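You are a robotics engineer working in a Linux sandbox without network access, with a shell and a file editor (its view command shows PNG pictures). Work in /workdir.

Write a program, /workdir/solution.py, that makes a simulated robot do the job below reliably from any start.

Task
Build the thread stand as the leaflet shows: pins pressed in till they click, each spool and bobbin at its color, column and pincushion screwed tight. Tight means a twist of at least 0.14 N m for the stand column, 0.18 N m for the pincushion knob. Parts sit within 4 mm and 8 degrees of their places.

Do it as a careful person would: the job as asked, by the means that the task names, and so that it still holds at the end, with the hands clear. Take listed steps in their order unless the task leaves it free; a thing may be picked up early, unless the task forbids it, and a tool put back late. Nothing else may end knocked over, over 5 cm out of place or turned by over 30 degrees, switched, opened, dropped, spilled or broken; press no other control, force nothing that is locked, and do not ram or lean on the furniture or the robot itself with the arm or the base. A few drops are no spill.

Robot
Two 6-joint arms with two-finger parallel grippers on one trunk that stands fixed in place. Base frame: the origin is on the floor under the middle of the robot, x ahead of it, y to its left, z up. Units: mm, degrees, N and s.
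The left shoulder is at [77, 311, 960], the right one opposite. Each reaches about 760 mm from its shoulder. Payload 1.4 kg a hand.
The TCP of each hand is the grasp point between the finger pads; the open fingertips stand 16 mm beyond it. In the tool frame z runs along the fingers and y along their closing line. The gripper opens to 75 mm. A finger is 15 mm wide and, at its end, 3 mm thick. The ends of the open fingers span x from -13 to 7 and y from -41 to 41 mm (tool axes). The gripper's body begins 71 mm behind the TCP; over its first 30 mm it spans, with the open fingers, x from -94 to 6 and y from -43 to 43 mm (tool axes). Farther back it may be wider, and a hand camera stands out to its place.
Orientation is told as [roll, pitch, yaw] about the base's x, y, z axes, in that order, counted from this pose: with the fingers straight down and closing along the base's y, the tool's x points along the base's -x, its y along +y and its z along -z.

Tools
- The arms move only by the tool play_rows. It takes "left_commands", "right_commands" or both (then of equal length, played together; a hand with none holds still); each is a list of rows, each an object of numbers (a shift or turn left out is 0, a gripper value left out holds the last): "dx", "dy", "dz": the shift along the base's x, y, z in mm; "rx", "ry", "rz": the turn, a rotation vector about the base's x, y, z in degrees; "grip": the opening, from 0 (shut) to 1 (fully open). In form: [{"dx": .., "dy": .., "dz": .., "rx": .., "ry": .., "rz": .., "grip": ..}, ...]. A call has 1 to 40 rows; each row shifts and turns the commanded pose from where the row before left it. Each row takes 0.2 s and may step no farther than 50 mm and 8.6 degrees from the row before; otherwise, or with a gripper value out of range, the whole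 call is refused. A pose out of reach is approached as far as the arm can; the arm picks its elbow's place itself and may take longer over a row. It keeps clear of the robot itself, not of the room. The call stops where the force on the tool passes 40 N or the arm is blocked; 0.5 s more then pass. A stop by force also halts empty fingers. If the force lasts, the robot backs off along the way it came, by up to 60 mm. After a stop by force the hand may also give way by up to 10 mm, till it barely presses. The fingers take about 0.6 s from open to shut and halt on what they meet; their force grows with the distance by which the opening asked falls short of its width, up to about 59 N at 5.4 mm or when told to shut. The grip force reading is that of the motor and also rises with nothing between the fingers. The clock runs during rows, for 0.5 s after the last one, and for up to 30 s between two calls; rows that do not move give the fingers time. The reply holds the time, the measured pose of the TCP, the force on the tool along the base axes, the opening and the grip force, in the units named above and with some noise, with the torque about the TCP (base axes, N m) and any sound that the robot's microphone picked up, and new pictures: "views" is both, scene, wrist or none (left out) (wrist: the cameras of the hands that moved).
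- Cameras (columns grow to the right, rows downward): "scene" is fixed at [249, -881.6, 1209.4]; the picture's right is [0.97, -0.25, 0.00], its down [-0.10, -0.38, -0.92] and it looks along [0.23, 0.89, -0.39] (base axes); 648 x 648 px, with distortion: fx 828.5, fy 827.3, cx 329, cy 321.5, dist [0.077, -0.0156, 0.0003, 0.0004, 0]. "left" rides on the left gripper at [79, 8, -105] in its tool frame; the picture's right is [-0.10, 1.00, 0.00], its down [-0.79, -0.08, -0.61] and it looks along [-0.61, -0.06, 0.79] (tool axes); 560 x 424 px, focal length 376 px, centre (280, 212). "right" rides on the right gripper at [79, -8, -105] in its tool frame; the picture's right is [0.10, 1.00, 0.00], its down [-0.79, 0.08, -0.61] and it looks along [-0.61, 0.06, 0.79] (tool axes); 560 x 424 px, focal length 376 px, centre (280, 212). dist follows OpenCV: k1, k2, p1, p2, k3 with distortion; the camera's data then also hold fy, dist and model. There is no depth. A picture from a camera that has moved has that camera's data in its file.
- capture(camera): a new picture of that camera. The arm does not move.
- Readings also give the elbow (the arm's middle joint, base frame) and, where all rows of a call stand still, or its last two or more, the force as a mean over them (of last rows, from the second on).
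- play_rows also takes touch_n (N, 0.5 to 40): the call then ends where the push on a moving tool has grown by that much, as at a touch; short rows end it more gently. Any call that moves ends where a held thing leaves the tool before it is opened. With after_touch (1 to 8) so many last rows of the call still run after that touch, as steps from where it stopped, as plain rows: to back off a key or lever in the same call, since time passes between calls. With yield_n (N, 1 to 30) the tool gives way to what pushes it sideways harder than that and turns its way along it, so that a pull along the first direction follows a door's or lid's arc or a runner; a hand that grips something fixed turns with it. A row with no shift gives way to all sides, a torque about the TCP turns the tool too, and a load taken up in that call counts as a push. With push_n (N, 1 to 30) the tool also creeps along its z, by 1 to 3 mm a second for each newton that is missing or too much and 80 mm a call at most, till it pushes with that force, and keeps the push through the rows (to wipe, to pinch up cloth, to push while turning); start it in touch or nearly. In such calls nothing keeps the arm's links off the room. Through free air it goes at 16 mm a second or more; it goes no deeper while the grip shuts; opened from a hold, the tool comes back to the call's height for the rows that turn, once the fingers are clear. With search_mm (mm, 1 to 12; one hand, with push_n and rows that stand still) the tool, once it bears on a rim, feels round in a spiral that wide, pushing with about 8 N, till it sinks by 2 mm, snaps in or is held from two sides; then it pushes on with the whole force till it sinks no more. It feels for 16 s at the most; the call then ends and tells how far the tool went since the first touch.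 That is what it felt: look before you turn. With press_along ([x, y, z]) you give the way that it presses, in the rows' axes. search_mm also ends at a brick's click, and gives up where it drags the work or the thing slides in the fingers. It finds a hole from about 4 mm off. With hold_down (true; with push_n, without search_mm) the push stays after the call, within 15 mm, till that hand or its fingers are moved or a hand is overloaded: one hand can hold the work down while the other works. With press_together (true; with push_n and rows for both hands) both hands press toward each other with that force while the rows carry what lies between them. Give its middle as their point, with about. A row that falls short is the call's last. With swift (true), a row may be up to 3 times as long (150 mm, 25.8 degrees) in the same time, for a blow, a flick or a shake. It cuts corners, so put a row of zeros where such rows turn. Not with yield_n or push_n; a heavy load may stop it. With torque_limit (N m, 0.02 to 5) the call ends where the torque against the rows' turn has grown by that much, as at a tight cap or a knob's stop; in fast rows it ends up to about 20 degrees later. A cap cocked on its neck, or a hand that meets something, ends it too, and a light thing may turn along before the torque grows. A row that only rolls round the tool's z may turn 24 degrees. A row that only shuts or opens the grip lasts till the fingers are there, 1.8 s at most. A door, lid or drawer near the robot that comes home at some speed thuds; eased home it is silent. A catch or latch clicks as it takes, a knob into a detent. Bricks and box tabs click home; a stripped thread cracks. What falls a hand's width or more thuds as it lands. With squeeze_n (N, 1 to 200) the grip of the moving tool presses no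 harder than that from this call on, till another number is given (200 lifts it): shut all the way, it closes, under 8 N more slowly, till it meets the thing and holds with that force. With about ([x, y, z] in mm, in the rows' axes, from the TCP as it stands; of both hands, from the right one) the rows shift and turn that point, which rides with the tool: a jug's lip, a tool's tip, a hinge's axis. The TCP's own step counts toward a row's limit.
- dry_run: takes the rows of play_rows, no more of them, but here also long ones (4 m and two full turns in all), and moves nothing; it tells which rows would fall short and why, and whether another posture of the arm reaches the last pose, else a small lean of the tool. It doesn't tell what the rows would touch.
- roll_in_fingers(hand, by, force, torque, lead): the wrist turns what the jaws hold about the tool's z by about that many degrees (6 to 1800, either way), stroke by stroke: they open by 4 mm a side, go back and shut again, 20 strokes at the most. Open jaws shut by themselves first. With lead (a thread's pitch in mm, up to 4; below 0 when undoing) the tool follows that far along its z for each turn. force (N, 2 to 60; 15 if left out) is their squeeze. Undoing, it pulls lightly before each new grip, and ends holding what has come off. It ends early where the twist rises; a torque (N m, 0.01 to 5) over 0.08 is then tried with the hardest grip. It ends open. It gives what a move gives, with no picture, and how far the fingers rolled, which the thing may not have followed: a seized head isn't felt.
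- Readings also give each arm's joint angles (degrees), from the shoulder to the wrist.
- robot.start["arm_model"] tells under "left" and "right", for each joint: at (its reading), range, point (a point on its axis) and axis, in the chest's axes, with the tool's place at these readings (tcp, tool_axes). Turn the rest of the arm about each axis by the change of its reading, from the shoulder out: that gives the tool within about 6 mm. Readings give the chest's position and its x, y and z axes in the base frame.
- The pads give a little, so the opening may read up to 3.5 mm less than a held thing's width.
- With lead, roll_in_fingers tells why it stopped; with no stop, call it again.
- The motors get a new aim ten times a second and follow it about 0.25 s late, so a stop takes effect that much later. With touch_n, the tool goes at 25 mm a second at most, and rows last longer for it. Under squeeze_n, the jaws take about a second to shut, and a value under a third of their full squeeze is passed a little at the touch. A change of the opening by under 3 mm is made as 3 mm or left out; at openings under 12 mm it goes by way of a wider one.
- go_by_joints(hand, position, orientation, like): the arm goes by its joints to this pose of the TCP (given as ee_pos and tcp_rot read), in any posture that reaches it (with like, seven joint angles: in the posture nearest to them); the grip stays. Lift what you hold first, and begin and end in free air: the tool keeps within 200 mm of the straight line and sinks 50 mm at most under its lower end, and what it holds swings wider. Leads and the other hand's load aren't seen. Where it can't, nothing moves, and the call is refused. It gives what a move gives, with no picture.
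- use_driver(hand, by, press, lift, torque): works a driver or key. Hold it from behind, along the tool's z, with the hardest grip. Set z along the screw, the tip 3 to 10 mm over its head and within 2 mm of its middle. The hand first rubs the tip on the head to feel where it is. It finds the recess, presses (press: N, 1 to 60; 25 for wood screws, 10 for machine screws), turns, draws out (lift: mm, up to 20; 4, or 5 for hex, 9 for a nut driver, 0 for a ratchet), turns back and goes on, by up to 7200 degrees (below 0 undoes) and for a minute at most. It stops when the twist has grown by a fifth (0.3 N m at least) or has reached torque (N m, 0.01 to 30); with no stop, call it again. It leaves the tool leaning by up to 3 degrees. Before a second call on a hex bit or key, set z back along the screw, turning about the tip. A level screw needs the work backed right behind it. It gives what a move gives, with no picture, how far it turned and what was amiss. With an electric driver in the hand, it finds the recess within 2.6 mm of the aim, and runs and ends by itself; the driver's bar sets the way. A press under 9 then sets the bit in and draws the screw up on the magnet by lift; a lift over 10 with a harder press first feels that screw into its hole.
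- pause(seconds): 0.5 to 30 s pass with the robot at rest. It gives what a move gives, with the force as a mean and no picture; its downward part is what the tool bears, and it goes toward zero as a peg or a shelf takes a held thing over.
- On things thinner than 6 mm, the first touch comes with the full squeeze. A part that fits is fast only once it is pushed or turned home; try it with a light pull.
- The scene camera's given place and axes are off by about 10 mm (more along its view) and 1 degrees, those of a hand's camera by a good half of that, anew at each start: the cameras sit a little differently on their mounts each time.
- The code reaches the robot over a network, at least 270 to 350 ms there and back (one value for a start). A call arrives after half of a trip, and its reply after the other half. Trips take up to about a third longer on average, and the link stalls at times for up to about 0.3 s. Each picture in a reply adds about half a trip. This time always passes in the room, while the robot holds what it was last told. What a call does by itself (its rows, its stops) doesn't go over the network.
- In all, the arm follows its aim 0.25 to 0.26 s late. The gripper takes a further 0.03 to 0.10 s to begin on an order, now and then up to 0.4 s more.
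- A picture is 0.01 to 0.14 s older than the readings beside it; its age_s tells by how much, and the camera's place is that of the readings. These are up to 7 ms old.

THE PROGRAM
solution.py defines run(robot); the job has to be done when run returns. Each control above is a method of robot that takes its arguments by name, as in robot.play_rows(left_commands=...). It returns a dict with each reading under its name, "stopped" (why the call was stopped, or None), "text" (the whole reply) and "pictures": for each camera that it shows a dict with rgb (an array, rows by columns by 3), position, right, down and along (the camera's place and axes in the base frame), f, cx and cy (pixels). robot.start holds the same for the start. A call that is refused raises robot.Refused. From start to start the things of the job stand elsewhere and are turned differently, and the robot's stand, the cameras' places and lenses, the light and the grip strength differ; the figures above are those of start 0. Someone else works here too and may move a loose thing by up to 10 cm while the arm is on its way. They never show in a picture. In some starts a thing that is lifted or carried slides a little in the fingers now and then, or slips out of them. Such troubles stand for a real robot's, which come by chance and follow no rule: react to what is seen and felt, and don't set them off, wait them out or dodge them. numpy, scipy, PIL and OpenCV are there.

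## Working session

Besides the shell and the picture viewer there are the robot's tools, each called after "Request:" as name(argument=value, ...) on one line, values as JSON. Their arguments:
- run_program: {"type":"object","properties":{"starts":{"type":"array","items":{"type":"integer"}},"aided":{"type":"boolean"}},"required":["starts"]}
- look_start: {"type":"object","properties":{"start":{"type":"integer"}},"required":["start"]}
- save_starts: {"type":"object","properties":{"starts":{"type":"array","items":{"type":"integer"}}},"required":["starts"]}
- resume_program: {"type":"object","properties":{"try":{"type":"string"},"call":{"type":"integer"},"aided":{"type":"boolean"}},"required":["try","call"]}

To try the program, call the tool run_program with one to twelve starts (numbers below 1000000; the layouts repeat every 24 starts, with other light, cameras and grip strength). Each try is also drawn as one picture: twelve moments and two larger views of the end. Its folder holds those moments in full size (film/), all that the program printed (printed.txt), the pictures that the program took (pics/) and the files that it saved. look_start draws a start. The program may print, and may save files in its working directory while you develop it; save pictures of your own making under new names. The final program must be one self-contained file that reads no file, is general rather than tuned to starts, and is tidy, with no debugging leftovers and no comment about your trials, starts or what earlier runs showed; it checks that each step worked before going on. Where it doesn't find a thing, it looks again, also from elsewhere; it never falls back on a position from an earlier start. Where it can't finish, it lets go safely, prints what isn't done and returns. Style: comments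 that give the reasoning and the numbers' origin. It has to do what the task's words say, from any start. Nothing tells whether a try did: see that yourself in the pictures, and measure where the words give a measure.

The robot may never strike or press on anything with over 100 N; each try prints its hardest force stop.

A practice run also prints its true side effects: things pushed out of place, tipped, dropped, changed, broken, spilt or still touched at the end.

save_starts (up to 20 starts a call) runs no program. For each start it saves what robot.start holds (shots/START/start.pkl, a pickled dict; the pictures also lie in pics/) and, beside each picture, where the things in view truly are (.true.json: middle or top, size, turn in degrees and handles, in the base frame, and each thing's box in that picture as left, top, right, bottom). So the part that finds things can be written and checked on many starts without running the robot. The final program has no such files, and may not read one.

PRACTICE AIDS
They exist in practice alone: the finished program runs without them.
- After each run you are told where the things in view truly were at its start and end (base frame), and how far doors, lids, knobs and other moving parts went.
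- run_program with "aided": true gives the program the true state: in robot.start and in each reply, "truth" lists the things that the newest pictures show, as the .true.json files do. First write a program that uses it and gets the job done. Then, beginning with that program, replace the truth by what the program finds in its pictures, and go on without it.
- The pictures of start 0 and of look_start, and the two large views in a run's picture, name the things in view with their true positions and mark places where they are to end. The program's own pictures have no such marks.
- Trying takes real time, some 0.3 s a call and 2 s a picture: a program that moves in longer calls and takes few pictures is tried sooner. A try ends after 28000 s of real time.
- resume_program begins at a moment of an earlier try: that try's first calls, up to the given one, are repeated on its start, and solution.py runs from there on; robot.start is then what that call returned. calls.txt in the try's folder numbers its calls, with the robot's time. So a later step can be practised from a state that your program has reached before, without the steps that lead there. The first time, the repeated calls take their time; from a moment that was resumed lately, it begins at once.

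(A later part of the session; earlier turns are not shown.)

```bash
cd /workdir && cat src/90_build.py
```

```text
# ---------------------------------------------------------------------------
# Building the stand
# ---------------------------------------------------------------------------

# The leaflet's steps. The pins may go into their holes in any order.
CENTRE = np.zeros(3)
STEPS = [[Seat(COLUMN, CENTRE, 772, 785)],
         [Seat(PIN, SITES[name], 760.5, 772.1) for name in COLOURS],
         *[[Seat(SPOOLS[name], SITES[name], 772.1, 835.5)] for name in COLOURS],
         *[[Seat(BOBBINS[name], SITES[name], 817.1, 835.5)] for name in COLOURS],
         [Seat(THIMBLE, SITES["peg"], 771.5, 785.5)],
         [Seat(DISH, CENTRE, 867, 881.3)],
         [Seat(CUSHION, CENTRE, 870.5, 881.3)]]
# These parts go in only a few mm by their weight; so much shows that they have. For the others it is 4.5.
SHORT_ENTRIES = {PIN: 1.1, COLUMN: 3.0, CUSHION: 2.5}
# The task's tolerance for a part's place.
TOLERANCE = 4.0
# The twist that is aimed at, over what free turning reads: about twice what the task
# asks for, since the reading is reckoned from the motors.
TWISTS = {COLUMN: 0.30, CUSHION: 0.35}
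# Where a part is tried next if it bears on a rim, along and across the camera's sight (mm).
# Holes take their parts from about 1.4 mm off, and the distance is what is least sure.
OFFSETS_TO_TRY = [(0, 0), (0, 0), (1.7, 0), (-1.7, 0), (0, 0), (0, 1.5), (0, -1.5), (3.2, 0), (-3.2, 0)]


class Builder(Hands):
    def __init__(self, robot):
        super().__init__(robot)
        # The parts on the base by their seats, and the seats whose parts are fully home.
        self.mounted, self.done = {}, set()
        # Where the base stood when it was last found handy, and the troubles since the last pick.
        self.handy, self.setbacks = None, 0
        self.refused = robot.Refused

    def draw_base_near(self):
        """Slide the base, by its stud or its column, to where both hands can work on it from above."""
        if self.handy is not None and apart(self.handy, self.table.base.p) < 25:
            return
        self.find_base()
        shift = self.planner.nearer_base() - self.table.base.p
        handle = max(self.table.fitted(), key=lambda part: (part.shape is COLUMN, part.shape is STUD))

        def cost(hold):
            p, R = hold.grasp.hand(hold.thing)
            q = hold.arm.joints_for(p + shift, R)
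            return np.inf if q is None else hold.cost + strain(q) + abs(hold.grasp.lean)

        holds = [self.planner.hold(arm, grasp, handle)
                 for arm in self.arms for grasp in grasps_of(handle.shape) if norm(shift) > 25]
        hold = min(filter(None, holds), key=cost, default=None)
        if hold and cost(hold) < np.inf:
            self.slide_base(hold, shift)
            self.find_base()
        self.handy = self.table.base.p.copy()

    def slide_base(self, hold, shift):
        arm, grasp, handle, self.grasp = hold.arm, hold.grasp, hold.thing, hold.grasp
        arm.grip(grasp.opening)
        self.sight_base(self.go(arm, arm.joints_for(*grasp.hand(handle, hold.rise))))
        if apart(self.table.base.p, handle.p) > 10:
            raise Trouble("the base is not where it was")
        p, R = grasp.hand(Thing(handle.shape, at_height(self.table.base.p, handle.p[2]), handle.R))
        arm.line(p, R, 25)
        arm.settle(p, R, within=1.4, point=grasp.pad, tries=6)
        self.close(arm, grasp, handle.shape)
        try:
            arm.line(p + shift, R, 40, free=False)
        finally:
            self.table.base.p += at_height(arm.pose()[0] - p, 0)
            self.let_go(arm, 45)

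    # -- Fitting a part

    def aim(self, arm, seat, R, carried=False):
        """Look at the held part and the base. Returns the hand's pose that puts the one on the other's seat."""
        view = arm.view()
        held = self.sight_held(view, carried)
        # Making up for more would take the hand out of the room that was planned for it.
        if angle(R @ held.axis, UP) > 8 * DEG:
            raise Trouble(f"the {seat.shape.name} has tipped in the fingers")
        return hand_for(held, R, seat.on(self.sight_base(view)))

    def depth(self, arm, seat, p, R):
        """How far the held part's foot is below the rim that it is to pass, if this pose would seat it."""
        above = arm.held.carried(*arm.pose()).at(0) - arm.held.carried(p, R).at(0)
        return seat.entry - seat.foot - above[2]

    def sink_and_aim(self, arm, seat, p, R, depth):
        arm.sink(depth - self.depth(arm, seat, p, R), 3.5)
        return self.aim(arm, seat, R)

    def bearing_aim(self, arm, seat, p, R):
        """The held part rests on the rim. If it seems to be below that, it is nearer along the camera's sight."""
        depth, sight = self.depth(arm, seat, p, R), arm.held.at(0) - arm.lens()[0]
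        if abs(depth) > 6:
            raise Trouble(f"the {seat.shape.name} does not come down where it should")
        arm.held = self.gripped = arm.held.carried(sight * depth / (arm.pose()[1] @ sight)[2], np.eye(3))
        self.felt = True
        return self.aim(arm, seat, R)

    def feel_rim(self, arm, seat, p, R):
        """Set the part down beside its hole. That touch tells its distance, which a picture hardly does."""
        travel, things = seat.entry - seat.foot, self.table.fitted()
        beside = max((p + travel * UP + side * R[:, 1] for side in (-7.5, 7.5)),
                     key=lambda p: self.table.elbow_room(p, R, arm.opening, things, 25))
        self.hover(arm, beside, R, arm.held.at(0), gap=9, within=1.4, tries=4)
        p, R = self.bearing_aim(arm, seat, *self.sink_and_aim(arm, seat, p, R, 7))
        arm.rise(6)
        return p, R

    def insert(self, hold, seat):
        """Bring the held part into its hole or onto its spike, as far as it goes."""
        arm = hold.arm
        hold, R, view = self.carry(hold)
        if apart(seat.on(self.sight_base(view)).p, hold.thing.p) > 10:
            raise Trouble("the base is not where it was")
        p, R = self.aim(arm, seat, R, carried=True)
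        enough = SHORT_ENTRIES.get(seat.shape, 4.5)
        if seat.shape in (*SHORT_ENTRIES, *FREEDOMS):
            p, R = self.feel_rim(arm, seat, p, R)
        for along, sideways in OFFSETS_TO_TRY:
            offset = (seat.entry - seat.foot) * UP + along * unit(at_height(-R[:, 0], 0)) + sideways * R[:, 1]
            for _ in range(4):
                if not self.hover(arm, p + offset, R, arm.held.at(0)):
                    break
                p, R = self.aim(arm, seat, R)
            p, R = self.sink_and_aim(arm, seat, p, R, enough + 3)
            if self.depth(arm, seat, p, R) > enough:
                if self.lower(arm, seat, p, R):
                    return
                (p, R), self.felt = self.aim(arm, seat, R, carried=True), False
            if not self.felt:
                p, R = self.bearing_aim(arm, seat, p, R)
            arm.rise(6)
        raise Trouble(f"the {seat.shape.name} does not go into its place")

    def lower(self, arm, seat, p, R):
        """Take a part that seems started the rest of its way down. Returns whether it truly was."""
        if seat.shape is PIN:
            # Beyond this force the pin slides through the fingers.
            return self.press(arm, p, R, arm.held.at(0), 24)
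        if arm.pose()[0][2] - p[2] > 12:
            arm.line(p + 3 * UP, R, 25, free=False)
        arm.sink(arm.pose()[0][2] - p[2] + 1, 3 if seat.shape in TWISTS else 2)
        return self.felt or self.depth(arm, seat, *self.aim(arm, seat, R)) > 7

    def press(self, arm, p, R, point, most):
        """Press a pin on to a pose, harder and harder, till it clicks. Returns whether it is in its hole.

        There it goes almost freely to 5 mm from home, where one on the rim stays at 11.
        The arm gives by about 0.2 mm for each newton, and may be stopped as blocked.
        """
        q = arm.joints_for(p, R, spare=4 * DEG)
        if q is None:
            raise Trouble(f"the {arm.side} arm cannot press there")
        arm.clicked = inside = False
        with contextlib.suppress(Trouble):
            for force in range(3, most + 1, 3):
                arm.follow([q + arm.press_lead(q, -force * UP)], free=False)
                here, turned = arm.pose()
                miss = here + turned @ point - p - R @ point
                inside |= miss[2] + 0.2 * force < 7.1
                if arm.clicked or norm(miss[:2]) > 5 + 0.15 * force or (force >= 15 and not inside):
                    break
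        arm.relax()
        return arm.clicked or inside

    def press_top(self, seat):
        """Press a started pin home with the shut fingers' ends. Push fits take up to about 25 N."""
        holds = [self.planner.seated(arm, Grasp(PIN, lean * DEG, PIN.height, FINGER_APEX[2]), seat)
                 for arm in self.arms for lean in range(0, 25, 6)]
        hold = min(filter(None, holds), key=lambda hold: hold.cost + 9 * hold.grasp.lean, default=None)
        if hold is None:
            raise Trouble("the pin's top is out of reach")
        arm, grasp, self.grasp = hold.arm, hold.grasp, hold.grasp
        arm.grip(0)
        view, presses = self.go(arm, arm.joints_for(*grasp.hand(hold.thing, hold.rise))), 0
        for _ in range(4):
            pin = self.off_seat(seat, view)
            p, R = grasp.hand(Thing(PIN, seat.on(self.sight_base(view)).p, hold.thing.R))
            self.hover(arm, p + at_height(pin.at(PIN.height) if pin else CENTRE, 4), R, grasp.pad, gap=11)
            arm.sink(arm.pose()[0][2] - p[2] + 8, 3)
            arm.clicked = False
            # Fingers that have missed the top sink on beside it.
            if arm.pose()[0][2] > p[2] - 5.5:
                self.press(arm, p, R, grasp.pad, 30)
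                presses += 1
            self.withdraw(arm, 30)
            view = arm.view()
            if arm.clicked:
                return view
            if presses == 3:
                print("A pin was pressed as hard as the arm can, but no click was heard.")
                return view
        raise Trouble("the fingers miss the pin's top")

    def mount(self, hold, seat):
        """Bring the held part as far home as it goes, and let go of it."""
        arm = hold.arm
        self.insert(hold, seat)
        self.mounted[seat] = seat.part()
        self.table.base.shape.parts.append(self.mounted[seat])
        if seat.shape is PIN and arm.clicked:
            self.done.add(seat)
        self.let_go(arm, hold.rise)
        return arm.view()

    def unmount(self, seat):
        self.table.base.shape.parts.remove(self.mounted.pop(seat))
        self.done.discard(seat)

    def lift_off(self, seat, height):
        """Take a part that has stuck on its way down off its spike again."""
        holds = [self.planner.seated(arm, grasp, seat) for arm in self.arms for grasp in grasps_of(seat.shape)]
        if hold := min(filter(None, holds), key=lambda hold: hold.cost + hold.grasp.cost, default=None):
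            hold.thing.p[2] += height
            try:
                self.pick(hold, hold.thing, [])
            finally:
                if hold.arm.held:
                    self.unmount(seat)

    # -- Checking

    def off_seat(self, seat, view):
        """A part on the base as a picture shows it, from the middle of its seat; None if it does not show it."""
        base = self.sight_base(view)
        target = seat.on(base)
        others = [base] + [part.carried(base.p, base.R) for part in base.shape.parts if part is not self.mounted[seat]]
        if seat.shape is PIN and seat not in self.done:
            # Until it has clicked, it stands about 4 mm high and may lean by 6 degrees.
            pin = target.relative(target.at(0), np.eye(3))
            tried = [pin.carried(target.at(4), turn(np.array([a, b, 0]) * DEG))
                     for a, b in itertools.product(range(-6, 7, 2), repeat=2)]
        else:
            tried = [target.carried(height * UP, np.eye(3)) for height in np.arange(-1, seat.entry - seat.foot + 2)]
        start = max(tried, key=lambda thing: view.agreement(thing.outline(view, others)))
        seen = fit(start, [view], (0.4, 0.4, 1), (2, 2, 1), others=others, pivot=start.at(0))
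        # The thimble mirrors the wood, so the bare peg could pass for it.
        if seat.shape is THIMBLE:
            peg = next(part for part in others if part.shape is PEG)
            if fit(peg, [view], (0.4, 0.4, 0.4), (0.2, 0.2, 1), others=others).support > 0.5:
                return None
        return seen.relative(target.p, np.eye(3)) if seen.support > 0.42 and seen.evidence > 15 else None

    def check(self, seat, views, limit=np.inf):
        """How far over its seat a part is. It is looked at from several sides before it counts
        as lost, or as higher than the limit."""
        views, place, heights = list(views), seat.on(self.table.base).p, []
        arm = views[-1].arm if views else self.nearest_arm(place)
        for index in range(len(views) + 3):
            if index == len(views):
                views.append(self.go(arm, self.planner.viewpoint(arm, place, views, 200)))
            with contextlib.suppress(Trouble):
                if part := self.off_seat(seat, views[index]):
                    heights.append(part.p[2])
                    if part.p[2] < limit:
                        break
        if heights:
            return min(heights)
        self.find_base()
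        if apart(seat.on(self.table.base).p, place) > 15:
            return self.check(seat, [], limit)
        self.unmount(seat)
        raise Trouble(f"the {seat.shape.name} is not in its place")

    # -- Threads

    def swing_round(self, arm, pose, axis_point, angles, push=0.0, **options):
        """Turn the hand from a pose about an upright axis, through these angles, pressing down."""
        p, R = pose
        goals = [arm.joints_for(axis_point + rot_z(a) @ (p - axis_point), rot_z(a) @ R, spare=5 * DEG) for a in angles]
        if any(q is None for q in goals):
            raise Trouble(f"the {arm.side} arm cannot turn that far")
        arm.follow([q + arm.press_lead(q, -push * UP) for q in goals], free=False, **options)
        return -arm.reply[arm.side + "_torque"][2] * np.sign(angles[-1] - angles[0])

    def screw(self, seat):
        """Turn a started part down, stroke by stroke, and tighten it."""
        part = seat.on(self.table.base).carried(4 * UP, np.eye(3))
        hold, sweep = max((self.planner.stroke(arm, part) for arm in self.arms), key=lambda stroke: stroke[1])
        if hold is None:
            raise Trouble(f"no hand can turn the {seat.shape.name}")
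        arm, grasp, self.grasp = hold.arm, hold.grasp, hold.grasp
        arm.grip(grasp.opening)
        view = self.go(arm, arm.joints_for(*grasp.hand(hold.thing, hold.rise)))
        # What the twist reads while the thread runs free; the joints' friction alone gives about this.
        middle, free = part.p, [0.07]
        # The threads take about four turns.
        for _ in range(int(10 * 360 * DEG / sweep)):
            seen = self.off_seat(seat, view)
            if seen is None or apart(middle, self.table.base.p) > 20:
                raise Trouble(f"the {seat.shape.name} is not where it was")
            height = max(seen.p[2], 0)
            middle = seat.on(self.table.base).p + height * UP
            pose = grasp.hand(Thing(seat.shape, middle, hold.thing.R))
            if norm(pose[0] - arm.pose()[0]) > 3:
                arm.line(*pose, 35)
                arm.settle(*pose, within=2.2, point=grasp.pad, tries=4)
            self.close(arm, grasp, seat.shape)
            # The fingers have drawn the part between them.
            p, R = arm.pose()
            middle = middle - R[:, 1] * ((middle - p) @ R[:, 1])
            turned = self.turn_down(arm, middle, sweep, sweep if height > 3 else 33 * DEG, free, TWISTS[seat.shape])
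            if turned is None:
                self.let_go(arm, 45)
                return arm.view()
            arm.relax()
            arm.grip(grasp.opening)
            self.swing_round(arm, grasp.hand(Thing(seat.shape, middle, hold.thing.R)), middle,
                             np.linspace(-turned, 0, int(turned / (7.5 * DEG)) + 2), views="wrist")
            view = arm.view()
        raise Trouble(f"the {seat.shape.name} does not get tight")

    def turn_down(self, arm, middle, sweep, piece, free, tight):
        """One clockwise stroke, in pieces. Returns its angle, or None once the twist has grown by `tight`.

        The base is held only by its friction on the table, so the hand presses down:
        lightly while the thread runs free, and hard for the last degrees.
        """
        pose, turned = arm.pose(), 0.0
        while turned < sweep - 1e-6:
            step = min(sweep - turned, piece)
            angles = np.linspace(turned, turned + step, int(step / (7 * DEG)) + 2)[1:]
            twist, turned = self.swing_round(arm, pose, middle, -angles, 4), angles[-1]
            if twist < np.median(free) + 0.13:
                free.append(twist)
                continue
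            for turned in turned + np.arange(12) * 1.5 * DEG:
                twist = self.swing_round(arm, pose, middle, -turned + np.array([1, 0.5, 0]) * DEG, 12)
                if twist > np.median(free) + tight:
                    return None
        return turned

    # -- The job

    def fetch(self, seats):
        """Get a part for one of some seats into a hand. Returns the hold in which it is to end,
        and the seat, which is None if it has to be set down first."""
        for arm in self.arms:
            if arm.held:
                # After trouble a new grasp may do better. A pin would topple, so it is kept longer.
                grasp = self.grasp.as_seen(arm.held)
                ends = [(hold, seat) for seat in seats if (hold := self.planner.seated(arm, grasp, seat))]
                if ends and self.setbacks < (5 if arm.held.shape is PIN else 3):
                    return min(ends, key=lambda end: end[0].cost)
                self.put_aside(arm)
        self.draw_base_near()
        thing, views = self.find(seats[0].shape)
        pick, put, seat = self.planner.route(thing, seats)
        self.setbacks = 0
        self.pick(pick, thing, views)
        return put, seat

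    def advance(self, seats):
        """One move of a part toward one of some seats, and all that it then takes to get it home."""
        seat, views = next((seat for seat in seats if seat in self.mounted), None), []
        if seat is None:
            hold, seat = self.fetch(seats)
            if seat is None:
                return self.put(hold)
            views = [self.mount(hold, seat)]
        if seat.shape in (PIN, *TWISTS) and seat not in self.done:
            self.check(seat, views)
            views = [self.press_top(seat) if seat.shape is PIN else self.screw(seat)]
        # A pin's top is too faint against the column to tell its height; the click has done that.
        limit = np.inf if seat.shape is PIN else TOLERANCE
        if (height := self.check(seat, views, limit)) > limit:
            if seat.shape not in TWISTS:
                self.lift_off(seat, height)
            raise Trouble(f"the {seat.shape.name} stayed {height:.0f} mm short of its place")
        self.done.add(seat)

    def persist(self, step, *arguments, tries=4):
        """Do a step; after trouble, get the hands clear and try it anew."""
        for _ in range(tries):
            try:
                if self.planner:
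                    self.recover()
                return step(*arguments)
            except (Trouble, self.refused) as trouble:
                print("Trouble:", trouble)
                self.setbacks += 1
        raise Trouble("too much went wrong")

    def build(self, steps):
        for seats in steps:
            # A part may be set down twice on its way.
            for _ in range(5 * len(seats)):
                if free := [seat for seat in seats if seat not in self.done]:
                    self.persist(self.advance, free, tries=10)
            if not self.done.issuperset(seats):
                raise Trouble(f"the {seats[0].shape.name} did not get to its place")

    def audit(self):
        """Look the whole stand over. The pins are hidden by now, but the spools stand on them."""
        middle = at_height(self.table.base.p, 825)
        views = [view for arm in self.arms for view in self.look_at(arm, middle, 2, 270)]
        for seat in [seat for seat in self.mounted if seat.shape is not PIN]:
            self.check(seat, views)

    def finish(self):
        """Leave the hands empty and clear of everything."""
        for arm in self.arms:
            if arm.held:
                self.put_aside(arm)
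            arm.grip(FULL_OPENING)
            self.park(arm)


def run(robot):
    builder = Builder(robot)
    try:
        builder.persist(builder.survey)
        for _ in range(2):
            builder.build(STEPS)
            builder.persist(builder.audit)
            if all(builder.done.issuperset(seats) for seats in STEPS):
                break
    except Trouble as trouble:
        print("Giving up:", trouble)
    with contextlib.suppress(Trouble):
        builder.persist(builder.finish)
    missing = [seat.shape.name for seats in STEPS for seat in seats if seat not in builder.done]
    print("Not done: " + ", ".join(missing) if missing else "The thread stand is built.")
```

```bash
cd /workdir && cat src/10_geometry.py src/20_hand.py src/30_arm.py
```

```text
import contextlib
import copy
import functools
import itertools
import math

import cv2
import numpy as np
from scipy.optimize import least_squares
from scipy.spatial.transform import Rotation

# ---------------------------------------------------------------------------
# Geometry. Lengths are in mm and angles in radians. A pose is a pair (p, R).
# ---------------------------------------------------------------------------

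DEG = math.pi / 180
UP = np.array([0.0, 0.0, 1.0])


class Trouble(Exception):
    """A step did not work; the caller may look again and try anew."""


def rot_x(a):
    c, s = math.cos(a), math.sin(a)
    return np.array([[1, 0, 0], [0, c, -s], [0, s, c]])


def rot_y(a):
    c, s = math.cos(a), math.sin(a)
    return np.array([[c, 0, s], [0, 1, 0], [-s, 0, c]])


def rot_z(a):
    c, s = math.cos(a), math.sin(a)
    return np.array([[c, -s, 0], [s, c, 0], [0, 0, 1]])


def norm(v):
    return math.sqrt(float(np.dot(v, v)))


def unit(v):
    return np.asarray(v, float) / max(norm(v), 1e-12)


def cross(a, b):
    return np.array([a[1] * b[2] - a[2] * b[1], a[2] * b[0] - a[0] * b[2], a[0] * b[1] - a[1] * b[0]])


def turn(v):
    """The rotation matrix of a rotation vector."""
    a = norm(v)
    if a < 1e-12:
        return np.eye(3)
    x, y, z = v[0] / a, v[1] / a, v[2] / a
    k = np.array([[0, -z, y], [z, 0, -x], [-y, x, 0]])
    return np.eye(3) + math.sin(a) * k + (1 - math.cos(a)) * k @ k


def turn_of(R):
    """The rotation vector of a rotation matrix."""
    v = np.array([R[2, 1] - R[1, 2], R[0, 2] - R[2, 0], R[1, 0] - R[0, 1]]) / 2
    s, c = norm(v), (R[0, 0] + R[1, 1] + R[2, 2] - 1) / 2
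    if c < -0.99:
        return Rotation.from_matrix(R).as_rotvec()
    return v if s < 1e-12 else v * (math.atan2(s, c) / s)


def angle(a, b):
    return math.atan2(norm(cross(a, b)), float(np.dot(a, b)))


def swing(a, b):
    """The least rotation that takes direction a to direction b."""
    return turn(unit(cross(a, b)) * angle(a, b))


def across(axis):
    """Two unit vectors square to an axis and to each other."""
    u = unit(cross(axis, UP if abs(axis[2]) < 0.9 else np.array([0.0, -1.0, 0.0])))
    return u, cross(axis, u)


def heading(a):
    return np.array([math.cos(a), math.sin(a), 0.0])


def wrap(a):
    return (a + math.pi) % (2 * math.pi) - math.pi


def at_height(p, z):
    return np.array([p[0], p[1], float(z)])


def apart(a, b):
    """Distance on the table, heights aside."""
    return math.hypot(a[0] - b[0], a[1] - b[1])


# ---------------------------------------------------------------------------
# Kinematics. Link lengths and joint ranges are those of robot.start["arm_model"].
# The joints are: yaw, shoulder, elbow, wrist pitch, wrist yaw, roll. Signs are
# chosen so that the same formulas serve both arms.
# ---------------------------------------------------------------------------

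FINGERS_DOWN = np.diag([-1.0, 1.0, -1.0])
FLANGE = np.array([[0.0, 0.0, 1.0], [0.0, 1.0, 0.0], [-1.0, 0.0, 0.0]])
SHOULDER_OUT, UPPER_ARM, FOREARM, FOREARM_RISE, WRIST = 20.0, 264.0, 245.0, 60.0, 74.0
WRIST_TO_TCP = np.array([44.0, 0.0, 166.3])
# Planning stays some degrees inside the ranges, since commands lead the joints by their
# friction, and well off the stretched elbow (at 14 degrees), where the arm wobbles.
JOINT_LOW = np.array([-120, -80, 40, -83, -80, -113]) * DEG
JOINT_HIGH = np.array([120, 110, 168, 84, 80, 113]) * DEG


def forward(root, q):
    """Pose of the TCP for joint angles q of the arm that stands at root."""
    yaw = rot_z(q[0])
    fore = q[1] + q[2] - math.pi / 2
    pitch = fore + q[3]
    out = (SHOULDER_OUT + UPPER_ARM * math.sin(q[1]) + FOREARM * math.cos(fore)
           + FOREARM_RISE * math.sin(fore) + WRIST * math.cos(pitch))
    up = (UPPER_ARM * math.cos(q[1]) - FOREARM * math.sin(fore)
          + FOREARM_RISE * math.cos(fore) - WRIST * math.sin(pitch))
    R = yaw @ rot_y(pitch) @ rot_z(q[4]) @ rot_x(q[5]) @ FLANGE
    return root + yaw[:, 0] * out + UP * up + R @ WRIST_TO_TCP, R


def inverse(root, p, R):
    """Joint angles (elbow up) for a pose of the TCP, or None if it is too far."""
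    w = p - R @ WRIST_TO_TCP - root
    yaw = math.atan2(w[1], w[0])
    m = rot_z(-yaw) @ R @ FLANGE.T
    pitch = wrap(math.atan2(-m[2, 0], m[0, 0]) - math.pi / 2) + math.pi / 2
    out = math.hypot(w[0], w[1]) - SHOULDER_OUT - WRIST * math.cos(pitch)
    up = w[2] + WRIST * math.sin(pitch)
    fore = math.hypot(FOREARM, FOREARM_RISE)
    k = (out * out + up * up - UPPER_ARM ** 2 - fore ** 2) / (2 * UPPER_ARM * fore)
    if abs(k) > 1:
        return None
    bend = math.acos(k)
    shoulder = math.atan2(out, up) - math.atan2(fore * math.sin(bend), UPPER_ARM + fore * k)
    elbow = bend + math.atan2(FOREARM_RISE, FOREARM)
    return np.array([yaw, shoulder, elbow, pitch - (shoulder + elbow - math.pi / 2),
                     math.asin(max(-1.0, min(1.0, m[1, 0]))), math.atan2(-m[1, 2], m[1, 1])])


def jacobian(q):
    """Shift (mm) and turn of the TCP for a radian of each joint."""
    p, R = forward(np.zeros(3), q)
    columns = []
    for step in np.eye(6) * 1e-5:
        p1, R1 = forward(np.zeros(3), q + step)
        columns.append(np.r_[p1 - p, turn_of(R1 @ R.T)] / 1e-5)
    return np.array(columns).T


def tool_rotation(azimuth, tilt, roll=0.0):
    """Fingers down, then leaning their tips by tilt toward the given azimuth."""
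    return rot_z(azimuth) @ rot_y(-tilt) @ rot_z(roll) @ FINGERS_DOWN


# ---------------------------------------------------------------------------
# The hand's shape, in the tool frame. The task gives the finger ends and the
# body; the rest is measured from pictures that one hand took of the other.
# ---------------------------------------------------------------------------

FULL_OPENING = 75.0
# Cuts through a finger: z, from x, to x, and its thickness at these two ends.
FINGER_CUTS = np.array([(16, -6, 6, 3, 3.5), (8, -13, 6, 3.5, 4.8), (1, -20, 6, 4, 6), (-9, -26, 6, 5, 8),
                        (-22, -34, 6, 8, 14), (-43, -51, 6, 14, 23), (-50, -64, 6, 17, 26),
                        (-64, -92, 6, 20, 26)], float)
# The corner of a finger's end that the camera sees as its apex (x, y beyond the pad, z).
FINGER_APEX = np.array([5.5, 2.3, 16.0])
# The carriage that the fingers ride on begins here (x, z).
CARRIAGE_EDGE = (12.0, -71.0)
# Boxes round the body, the wrist, the camera (of either hand) and its rod.
HAND_BOXES = np.array([[(-96, -46, -170), (12, 46, -69)], [(-118, -50, -270), (0, 50, -160)],
                       [(72, -21, -133), (104, 21, -101)], [(-20, -15, -124), (80, 15, -106)]], float)
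# The camera is a cube of 24 mm that leans within its box.
CAMERA_CORNERS = [(x, y, z) for x, z in ((71, -115), (90, -100), (105, -119)) for y in (-21, 21)]


def finger_corners(cut, opening, side):
    z, back, front, thin, thick = cut
    corners = np.array([(back, 0, z), (front, 0, z), (back, thin, z), (front, thick, z)])
    return (corners + [0, opening / 2, 0]) * [1, side, 1]


@functools.lru_cache(None)
def hand_corners(opening):
    """The points of the hand that come lowest, however it leans."""
    fingers = [finger_corners(cut, opening, side) for cut in FINGER_CUTS for side in (-1, 1)]
    return np.vstack(fingers + [list(itertools.product(*box.T)) for box in HAND_BOXES[:2]] + [CAMERA_CORNERS])


def hand_distance(points, opening):
    """About how far points (tool frame) are from the hand; below 0 inside."""
    x, y, z = points.T
    depths, backs, _, _, thicknesses = FINGER_CUTS[::-1].T
    beyond = abs(y) - opening / 2
    # The factors allow for the slant of the finger's back and outer face.
    gaps = [np.array([np.maximum(0.75 * (np.interp(z, depths, backs) - x), x - 6),
                      np.maximum(-beyond, 0.92 * (beyond - np.interp(z, depths, thicknesses))),
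                      np.maximum(z - 16, -70 - z)])]
    gaps += [np.maximum(low - points, points - high).T for low, high in HAND_BOXES]
    gaps = np.array(gaps)
    return (np.sqrt((np.maximum(gaps, 0) ** 2).sum(1)) + np.minimum(gaps.max(1), 0)).min(0)


def camera_mount(sign):
    """Place and axes (right, down, along) of a hand's camera as the task gives them."""
    along = unit([-0.6092, -0.0597 * sign, 0.7908])
    right = unit([-0.0974 * sign, 0.9953, 0.0])
    down = unit(cross(along, right))
    return np.array([79.0, 8.0 * sign, -105.0]), np.array([cross(down, along), down, along]).T


# ---------------------------------------------------------------------------
# The arms
# ---------------------------------------------------------------------------

# What lies between an arm's readings and its true pose, with the value that is
# expected and its spread. The task tells of some mm and 2 to 6 degrees in all,
# and of about 5 mm and 0.6 degrees for the camera's mount.
OFFSETS, BACKLASH, SAG = slice(0, 6), slice(6, 12), slice(12, 15)
FOOT_SHIFT, FOOT_TURN, LENS_SHIFT, LENS_TURN = (slice(i, i + 3) for i in (15, 18, 21, 24))
ERROR_MEAN = np.r_[np.zeros(6), np.array([-.15, -.06, -.02, -.04, -.11, -.1, .45, -.5, .2]) * DEG,
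                   np.zeros(12)]
ERROR_SPREAD = np.r_[np.array([2, 2, 2, 4, 4, 4] + [.06] * 6 + [.3] * 3) * DEG,
                     [12] * 3, [.7 * DEG] * 3, [6] * 3, [.6 * DEG] * 3]
# A joint sticks till its command leads it by about this much, backward and forward.
FRICTION_LEAD = np.array([[-.45, -1.9, -1.1, -.8, -.8, -.8], [.45, 1.4, .7, .8, .8, .8]]) * DEG
# N mm for each radian that a command leads beyond that, from pressing on the table.
STIFFNESS = np.array([80, 80, 80, 20, 10, 10]) * 1000.0
# How far each joint moves the fingers (mm per radian), roughly.
LEVERS = np.array([500, 520, 400, 230, 170, 60.0])
# How far (mm) a nudge of each joint may miss: the elbow and the wrist's pitch start with a jerk.
JERKS = np.array([0.25, 0.2, 1.5, 0.6, 0.45, 0.2])
ROW_KEYS = ("dx", "dy", "dz", "rx", "ry", "rz")


def gravity_levers(q):
    """How far out the weight hangs from shoulder, elbow and wrist, about 1 at full reach."""
    fore = q[1] + q[2] - math.pi / 2
    level = math.cos(fore + q[3])
    elbow = FOREARM * math.cos(fore) + FOREARM_RISE * math.sin(fore) + WRIST * level
    wrist = (WRIST + 130 * math.cos(q[4])) * level
    return np.array([(UPPER_ARM * math.sin(q[1]) + elbow) / 400, elbow / 400, wrist / 200])


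class Arm:
    """One arm. Poses are true ones, as far as `errors` has been calibrated."""

    def __init__(self, robot, side):
        self.robot, self.side = robot, side
        self.sign = 1 if side == "left" else -1
        self.root = np.array([60.0, 300.0 * self.sign, 960.0])
        self.mount = camera_mount(self.sign)
        self.errors = ERROR_MEAN.copy()
        self.lead, self.effort = FRICTION_LEAD.copy(), np.full((2, 6), 0.85)
        # `held` is the part between the fingers, in the tool frame.
        self.white, self.held, self.clicked = None, None, False
        self.read(robot.start)
        self.command = self.motors.copy()

    # -- Readings and poses

    def read(self, reply):
        """The joints are worked out from the TCP's reading, which has finer steps than theirs."""
        roll, pitch, yaw = np.array(reply[self.side + "_tcp_rot"]) * DEG
        R = rot_z(yaw) @ rot_y(pitch) @ rot_x(roll) @ FINGERS_DOWN
        self.motors = inverse(self.root, np.array(reply[self.side + "_ee_pos"]), R)
        self.opening = reply[self.side + "_gripper_width"]
        self.reply = reply
        self.clicked |= "snap" in str(reply.get("heard"))

    @property
    def going(self):
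        """Which way each motor presses on its link, from -1 to 1."""
        return np.tanh((self.command - self.motors) / (0.15 * DEG))

    @property
    def q(self):
        """The links' angles: they trail the motors by their backlash."""
        return self.motors + self.errors[BACKLASH] * self.going

    def pose_at(self, q, errors=None):
        e = self.errors if errors is None else errors
        true = q + e[OFFSETS]
        true[1:4] += e[SAG] * gravity_levers(true)
        p, R = forward(np.zeros(3), true)
        foot = turn(e[FOOT_TURN])
        return self.root + e[FOOT_SHIFT] + foot @ p, foot @ R

    def pose(self):
        return self.pose_at(self.q)

    def lens(self, errors=None):
        """The camera's pose in the tool frame."""
        e = self.errors if errors is None else errors
        return self.mount[0] + e[LENS_SHIFT], turn(e[LENS_TURN]) @ self.mount[1]

    def joints_for(self, p, R, spare=0.0):
        """Link angles for a true pose, or None if they pass the planning range by more than `spare`."""
        e = self.errors
        foot = turn(-e[FOOT_TURN])
        q = inverse(np.zeros(3), foot @ (p - self.root - e[FOOT_SHIFT]), foot @ R)
        if q is None:
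            return None
        q[1:4] -= e[SAG] * gravity_levers(q)
        q -= e[OFFSETS]
        return q if (q > JOINT_LOW - spare).all() and (q < JOINT_HIGH + spare).all() else None

    # -- Moves

    def send(self, commands, **options):
        """Play joint commands as rows, split where a row would pass 50 mm or 8.6 degrees."""
        rows, last = [], self.command
        p, R = forward(self.root, last)
        for command in commands:
            p1, R1 = forward(self.root, command)
            parts = int(max(norm(p1 - p) / 45, norm(turn_of(R1 @ R.T)) / (7.8 * DEG))) + 1
            for part in range(1, parts + 1):
                between = last + (command - last) * part / parts
                p1, R1 = forward(self.root, between)
                step = np.r_[p1 - p, turn_of(R1 @ R.T) / DEG]
                rows.append((dict(zip(ROW_KEYS, step.tolist())), between))
                p, R = p1, R1
            last = command
        for first in range(0, len(rows), 40):
            chunk = rows[first:first + 40]
            self.read(self.robot.play_rows(**{self.side + "_commands": [r for r, _ in chunk]}, **options))
            self.command = chunk[-1][1]
            short = [value for key, value in self.reply.items() if "out of reach" in key]
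            if self.reply["stopped"] or short:
                why = self.reply["stopped"] or short[0]
                self.take_hold()
                raise Trouble(f"the {self.side} arm was stopped: {why}")

    def take_hold(self):
        """After a stop the commanded pose is unknown, so it is set anew where the arm is."""
        self.command = self.motors
        self.read(self.robot.go_by_joints(hand=self.side, position=self.reply[self.side + "_ee_pos"],
                                          orientation=self.reply[self.side + "_tcp_rot"]))

    def follow(self, goals, slack=0.6, free=True, **options):
        """Pass through link angles, a row each, with every joint led by its friction.

        A joint that is within `slack` mm of its goal is left standing. In free air
        the lead that each joint ends with is kept for the next move.
        """
        at, command, commands = self.q, self.command, []
        going, moved = np.zeros(6), np.zeros(6)
        for goal in goals:
            off = goal - at
            moving = (abs(off) * LEVERS > slack) | (off * going > 0)
            moved = np.where(moving & (off * going < 0), 0, moved) + off * moving
            going = np.where(moving, np.sign(off), going)
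            at = np.where(moving, goal, at)
            lead = np.where(going > 0, self.lead[1], self.lead[0]) - self.errors[BACKLASH] * going
            command = np.where(moving, goal + lead, command)
            commands.append(command)
        self.send(commands + [command], **options)
        if free:
            lead = self.command - self.motors
            for j in np.flatnonzero(abs(moved) > 0.5 * DEG):
                k = int(going[j] > 0)
                self.lead[k, j] += 0.4 * np.clip(lead[j] - self.lead[k, j], -0.6 * DEG, 0.6 * DEG)

    def line(self, p, R, speed, **options):
        """Go straight to a pose."""
        here, turned = self.pose()
        swung = turn_of(R @ turned.T)
        shares = np.linspace(0, 1, int(norm(p - here) / 15 + norm(swung) / 0.15) + 2)[1:]
        goals = [self.joints_for(here + (p - here) * s, turn(swung * s) @ turned, spare=4 * DEG) for s in shares]
        if any(goal is None for goal in goals):
            raise Trouble(f"the {self.side} arm cannot go straight there")
        self.follow(paced([self.q] + goals, speed), **options)

    def press_lead(self, q, force):
        """How far the command has to lead for the hand to press with a force."""
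        return jacobian(q)[:3].T @ force / STIFFNESS

    def relax(self):
        """Stop pressing: bring the command back within the joints' friction."""
        middle = self.lead.mean(0)
        lead = np.clip(self.command - self.motors, *(middle + 0.6 * (self.lead - middle)))
        self.send([(self.command + self.motors + lead) / 2, self.motors + lead])

    def sink(self, way, force):
        """Lower the hand `way` mm, or till it bears on something with about that force.

        The shoulder does it alone, since it starts with hardly a jerk. Its friction may be
        a degree more than was learnt, so it gets up to three more shoves to break loose,
        and one more once it has moved.
        """
        lever = -jacobian(self.q)[2, 1]
        goal, most = self.pose()[0][2] - way, force * lever / STIFFNESS[1]
        lead, shoves = self.lead[1, 1], 3
        for _ in range(14):
            height, command = self.pose()[0][2], self.command.copy()
            if height < goal + 0.7:
                return
            step = min((height - goal) / lever, most)
            command[1] = self.motors[1] + lead + step
            self.send([command - [0, step * share, 0, 0, 0, 0] for share in (0.7, 0.35, 0, 0)])
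            if height - self.pose()[0][2] > 0.6:
                shoves = min(shoves, 1)
            elif lead - self.lead[1, 1] + step > most - 0.2 * DEG and (shoves := shoves - 1) < 0:
                return
            else:
                lead += 0.4 * DEG

    def rise(self, way):
        """Lift the hand by the shoulder alone, which takes a part off a rim without dragging it."""
        step = np.eye(6)[1] * way / jacobian(self.q)[2, 1]
        self.follow([self.q + step * share for share in (0.2, 0.6, 1)], free=False)

    def view(self):
        """The picture that came with the last reply, or else a new one."""
        if self.side not in self.reply["pictures"]:
            self.send([self.command], views="wrist")
        return View(self, self.reply["pictures"][self.side])

    def grip(self, opening, **options):
        row = {"grip": float(np.clip(opening / FULL_OPENING, 0, 1))}
        self.read(self.robot.play_rows(**{self.side + "_commands": [row]}, **options))

    def settle(self, p, R, within, point, loose=None, tries=8):
        """Nudge the joints till a point of the hand (tool frame) is that near its place.

        Joints break loose with a jerk, so as few as will do are moved; each nudge starts
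        gently and grows only while its joint stays stuck. A lean of 4 degrees, a spin of 8
        and a miss of 6 mm along the direction `loose` each count as one millimetre.
        """
        weights = np.diag([1, 1, 1, 14, 14, 7.0])
        if loose is not None:
            weights[:3, :3] -= 5 / 6 * np.outer(loose, loose)
        middle, half = self.lead.mean(0), np.ptp(self.lead, axis=0) / 2
        self.effort += 0.2 * (0.85 - self.effort) * (tries > 0)
        for attempt in range(tries + 1):
            q, (here, turned) = self.q, self.pose()
            miss = weights @ np.r_[p + R @ point - here - turned @ point, turn_of(R @ turned.T)]
            if (off := max(norm(miss[:3]), norm(miss[3:]))) < within or attempt == tries:
                return off
            slopes = jacobian(q)
            slopes[:3] += np.cross(slopes[3:].T, turned @ point).T
            step = sparse_step(weights @ slopes, miss)
            needed, side = step != 0, ((step > 0).astype(int), np.arange(6))
            way = np.where(needed, np.sign(step), np.sign(self.command - self.motors - middle))
            command = q + middle + way * (half * np.where(needed, self.effort[side], 0.4) - self.errors[BACKLASH])
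            self.send([command + 0.8 * step] * 2)
            share = (self.q - q) / np.where(needed, step, 1)
            change = np.where(share < 0.35, 0.15, -0.12 * np.clip(share - 1.2, 0, 3))
            self.effort[side] = np.clip(self.effort[side] + needed * change, 0.2, 1.8)


def sparse_step(slopes, miss):
    """The turn of up to four joints that is likely to leave least of a miss."""
    options = []
    for joints in (list(chosen) for count in range(1, 5) for chosen in itertools.combinations(range(6), count)):
        # A joint goes about a third more or less than it is asked to.
        rows = np.vstack([slopes[:, joints], np.diag(np.linalg.norm(slopes[:, joints], axis=0) / 3)])
        wanted, step = np.r_[miss, np.zeros(len(joints))], np.zeros(6)
        step[joints] = np.linalg.lstsq(rows, wanted, rcond=None)[0]
        options.append((norm(rows @ step[joints] - wanted) ** 2 + norm(JERKS[joints]) ** 2, step))
    return min(options, key=lambda option: option[0])[1]


def paced(corners, speed):
    """Rows along a line of joint angles, at up to `speed` mm a second, easing in and out."""
    corners = np.array(corners)
    poses = [forward(np.zeros(3), q) for q in corners]
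    # A turn counts as the way of a point 250 mm off its axis.
    ways = [max(norm(b[0] - a[0]), 250 * norm(turn_of(b[1] @ a[1].T)), 200 * abs(step).max(), 1e-6)
            for a, b, step in zip(poses, poses[1:], np.diff(corners, axis=0))]
    along = np.r_[0, np.cumsum(ways)]
    row = 0.2 * speed
    count = 1
    while True:
        ease = np.minimum(0.35 * np.arange(1, count + 1), 0.12 * np.arange(count, 0, -1) ** 1.5)
        steps = np.minimum(row, ease * max(row, 20))
        if steps.sum() >= along[-1]:
            break
        count += 1
    marks = np.cumsum(steps) * along[-1] / steps.sum()
    return list(np.array([np.interp(marks, along, joint) for joint in corners.T]).T)
```

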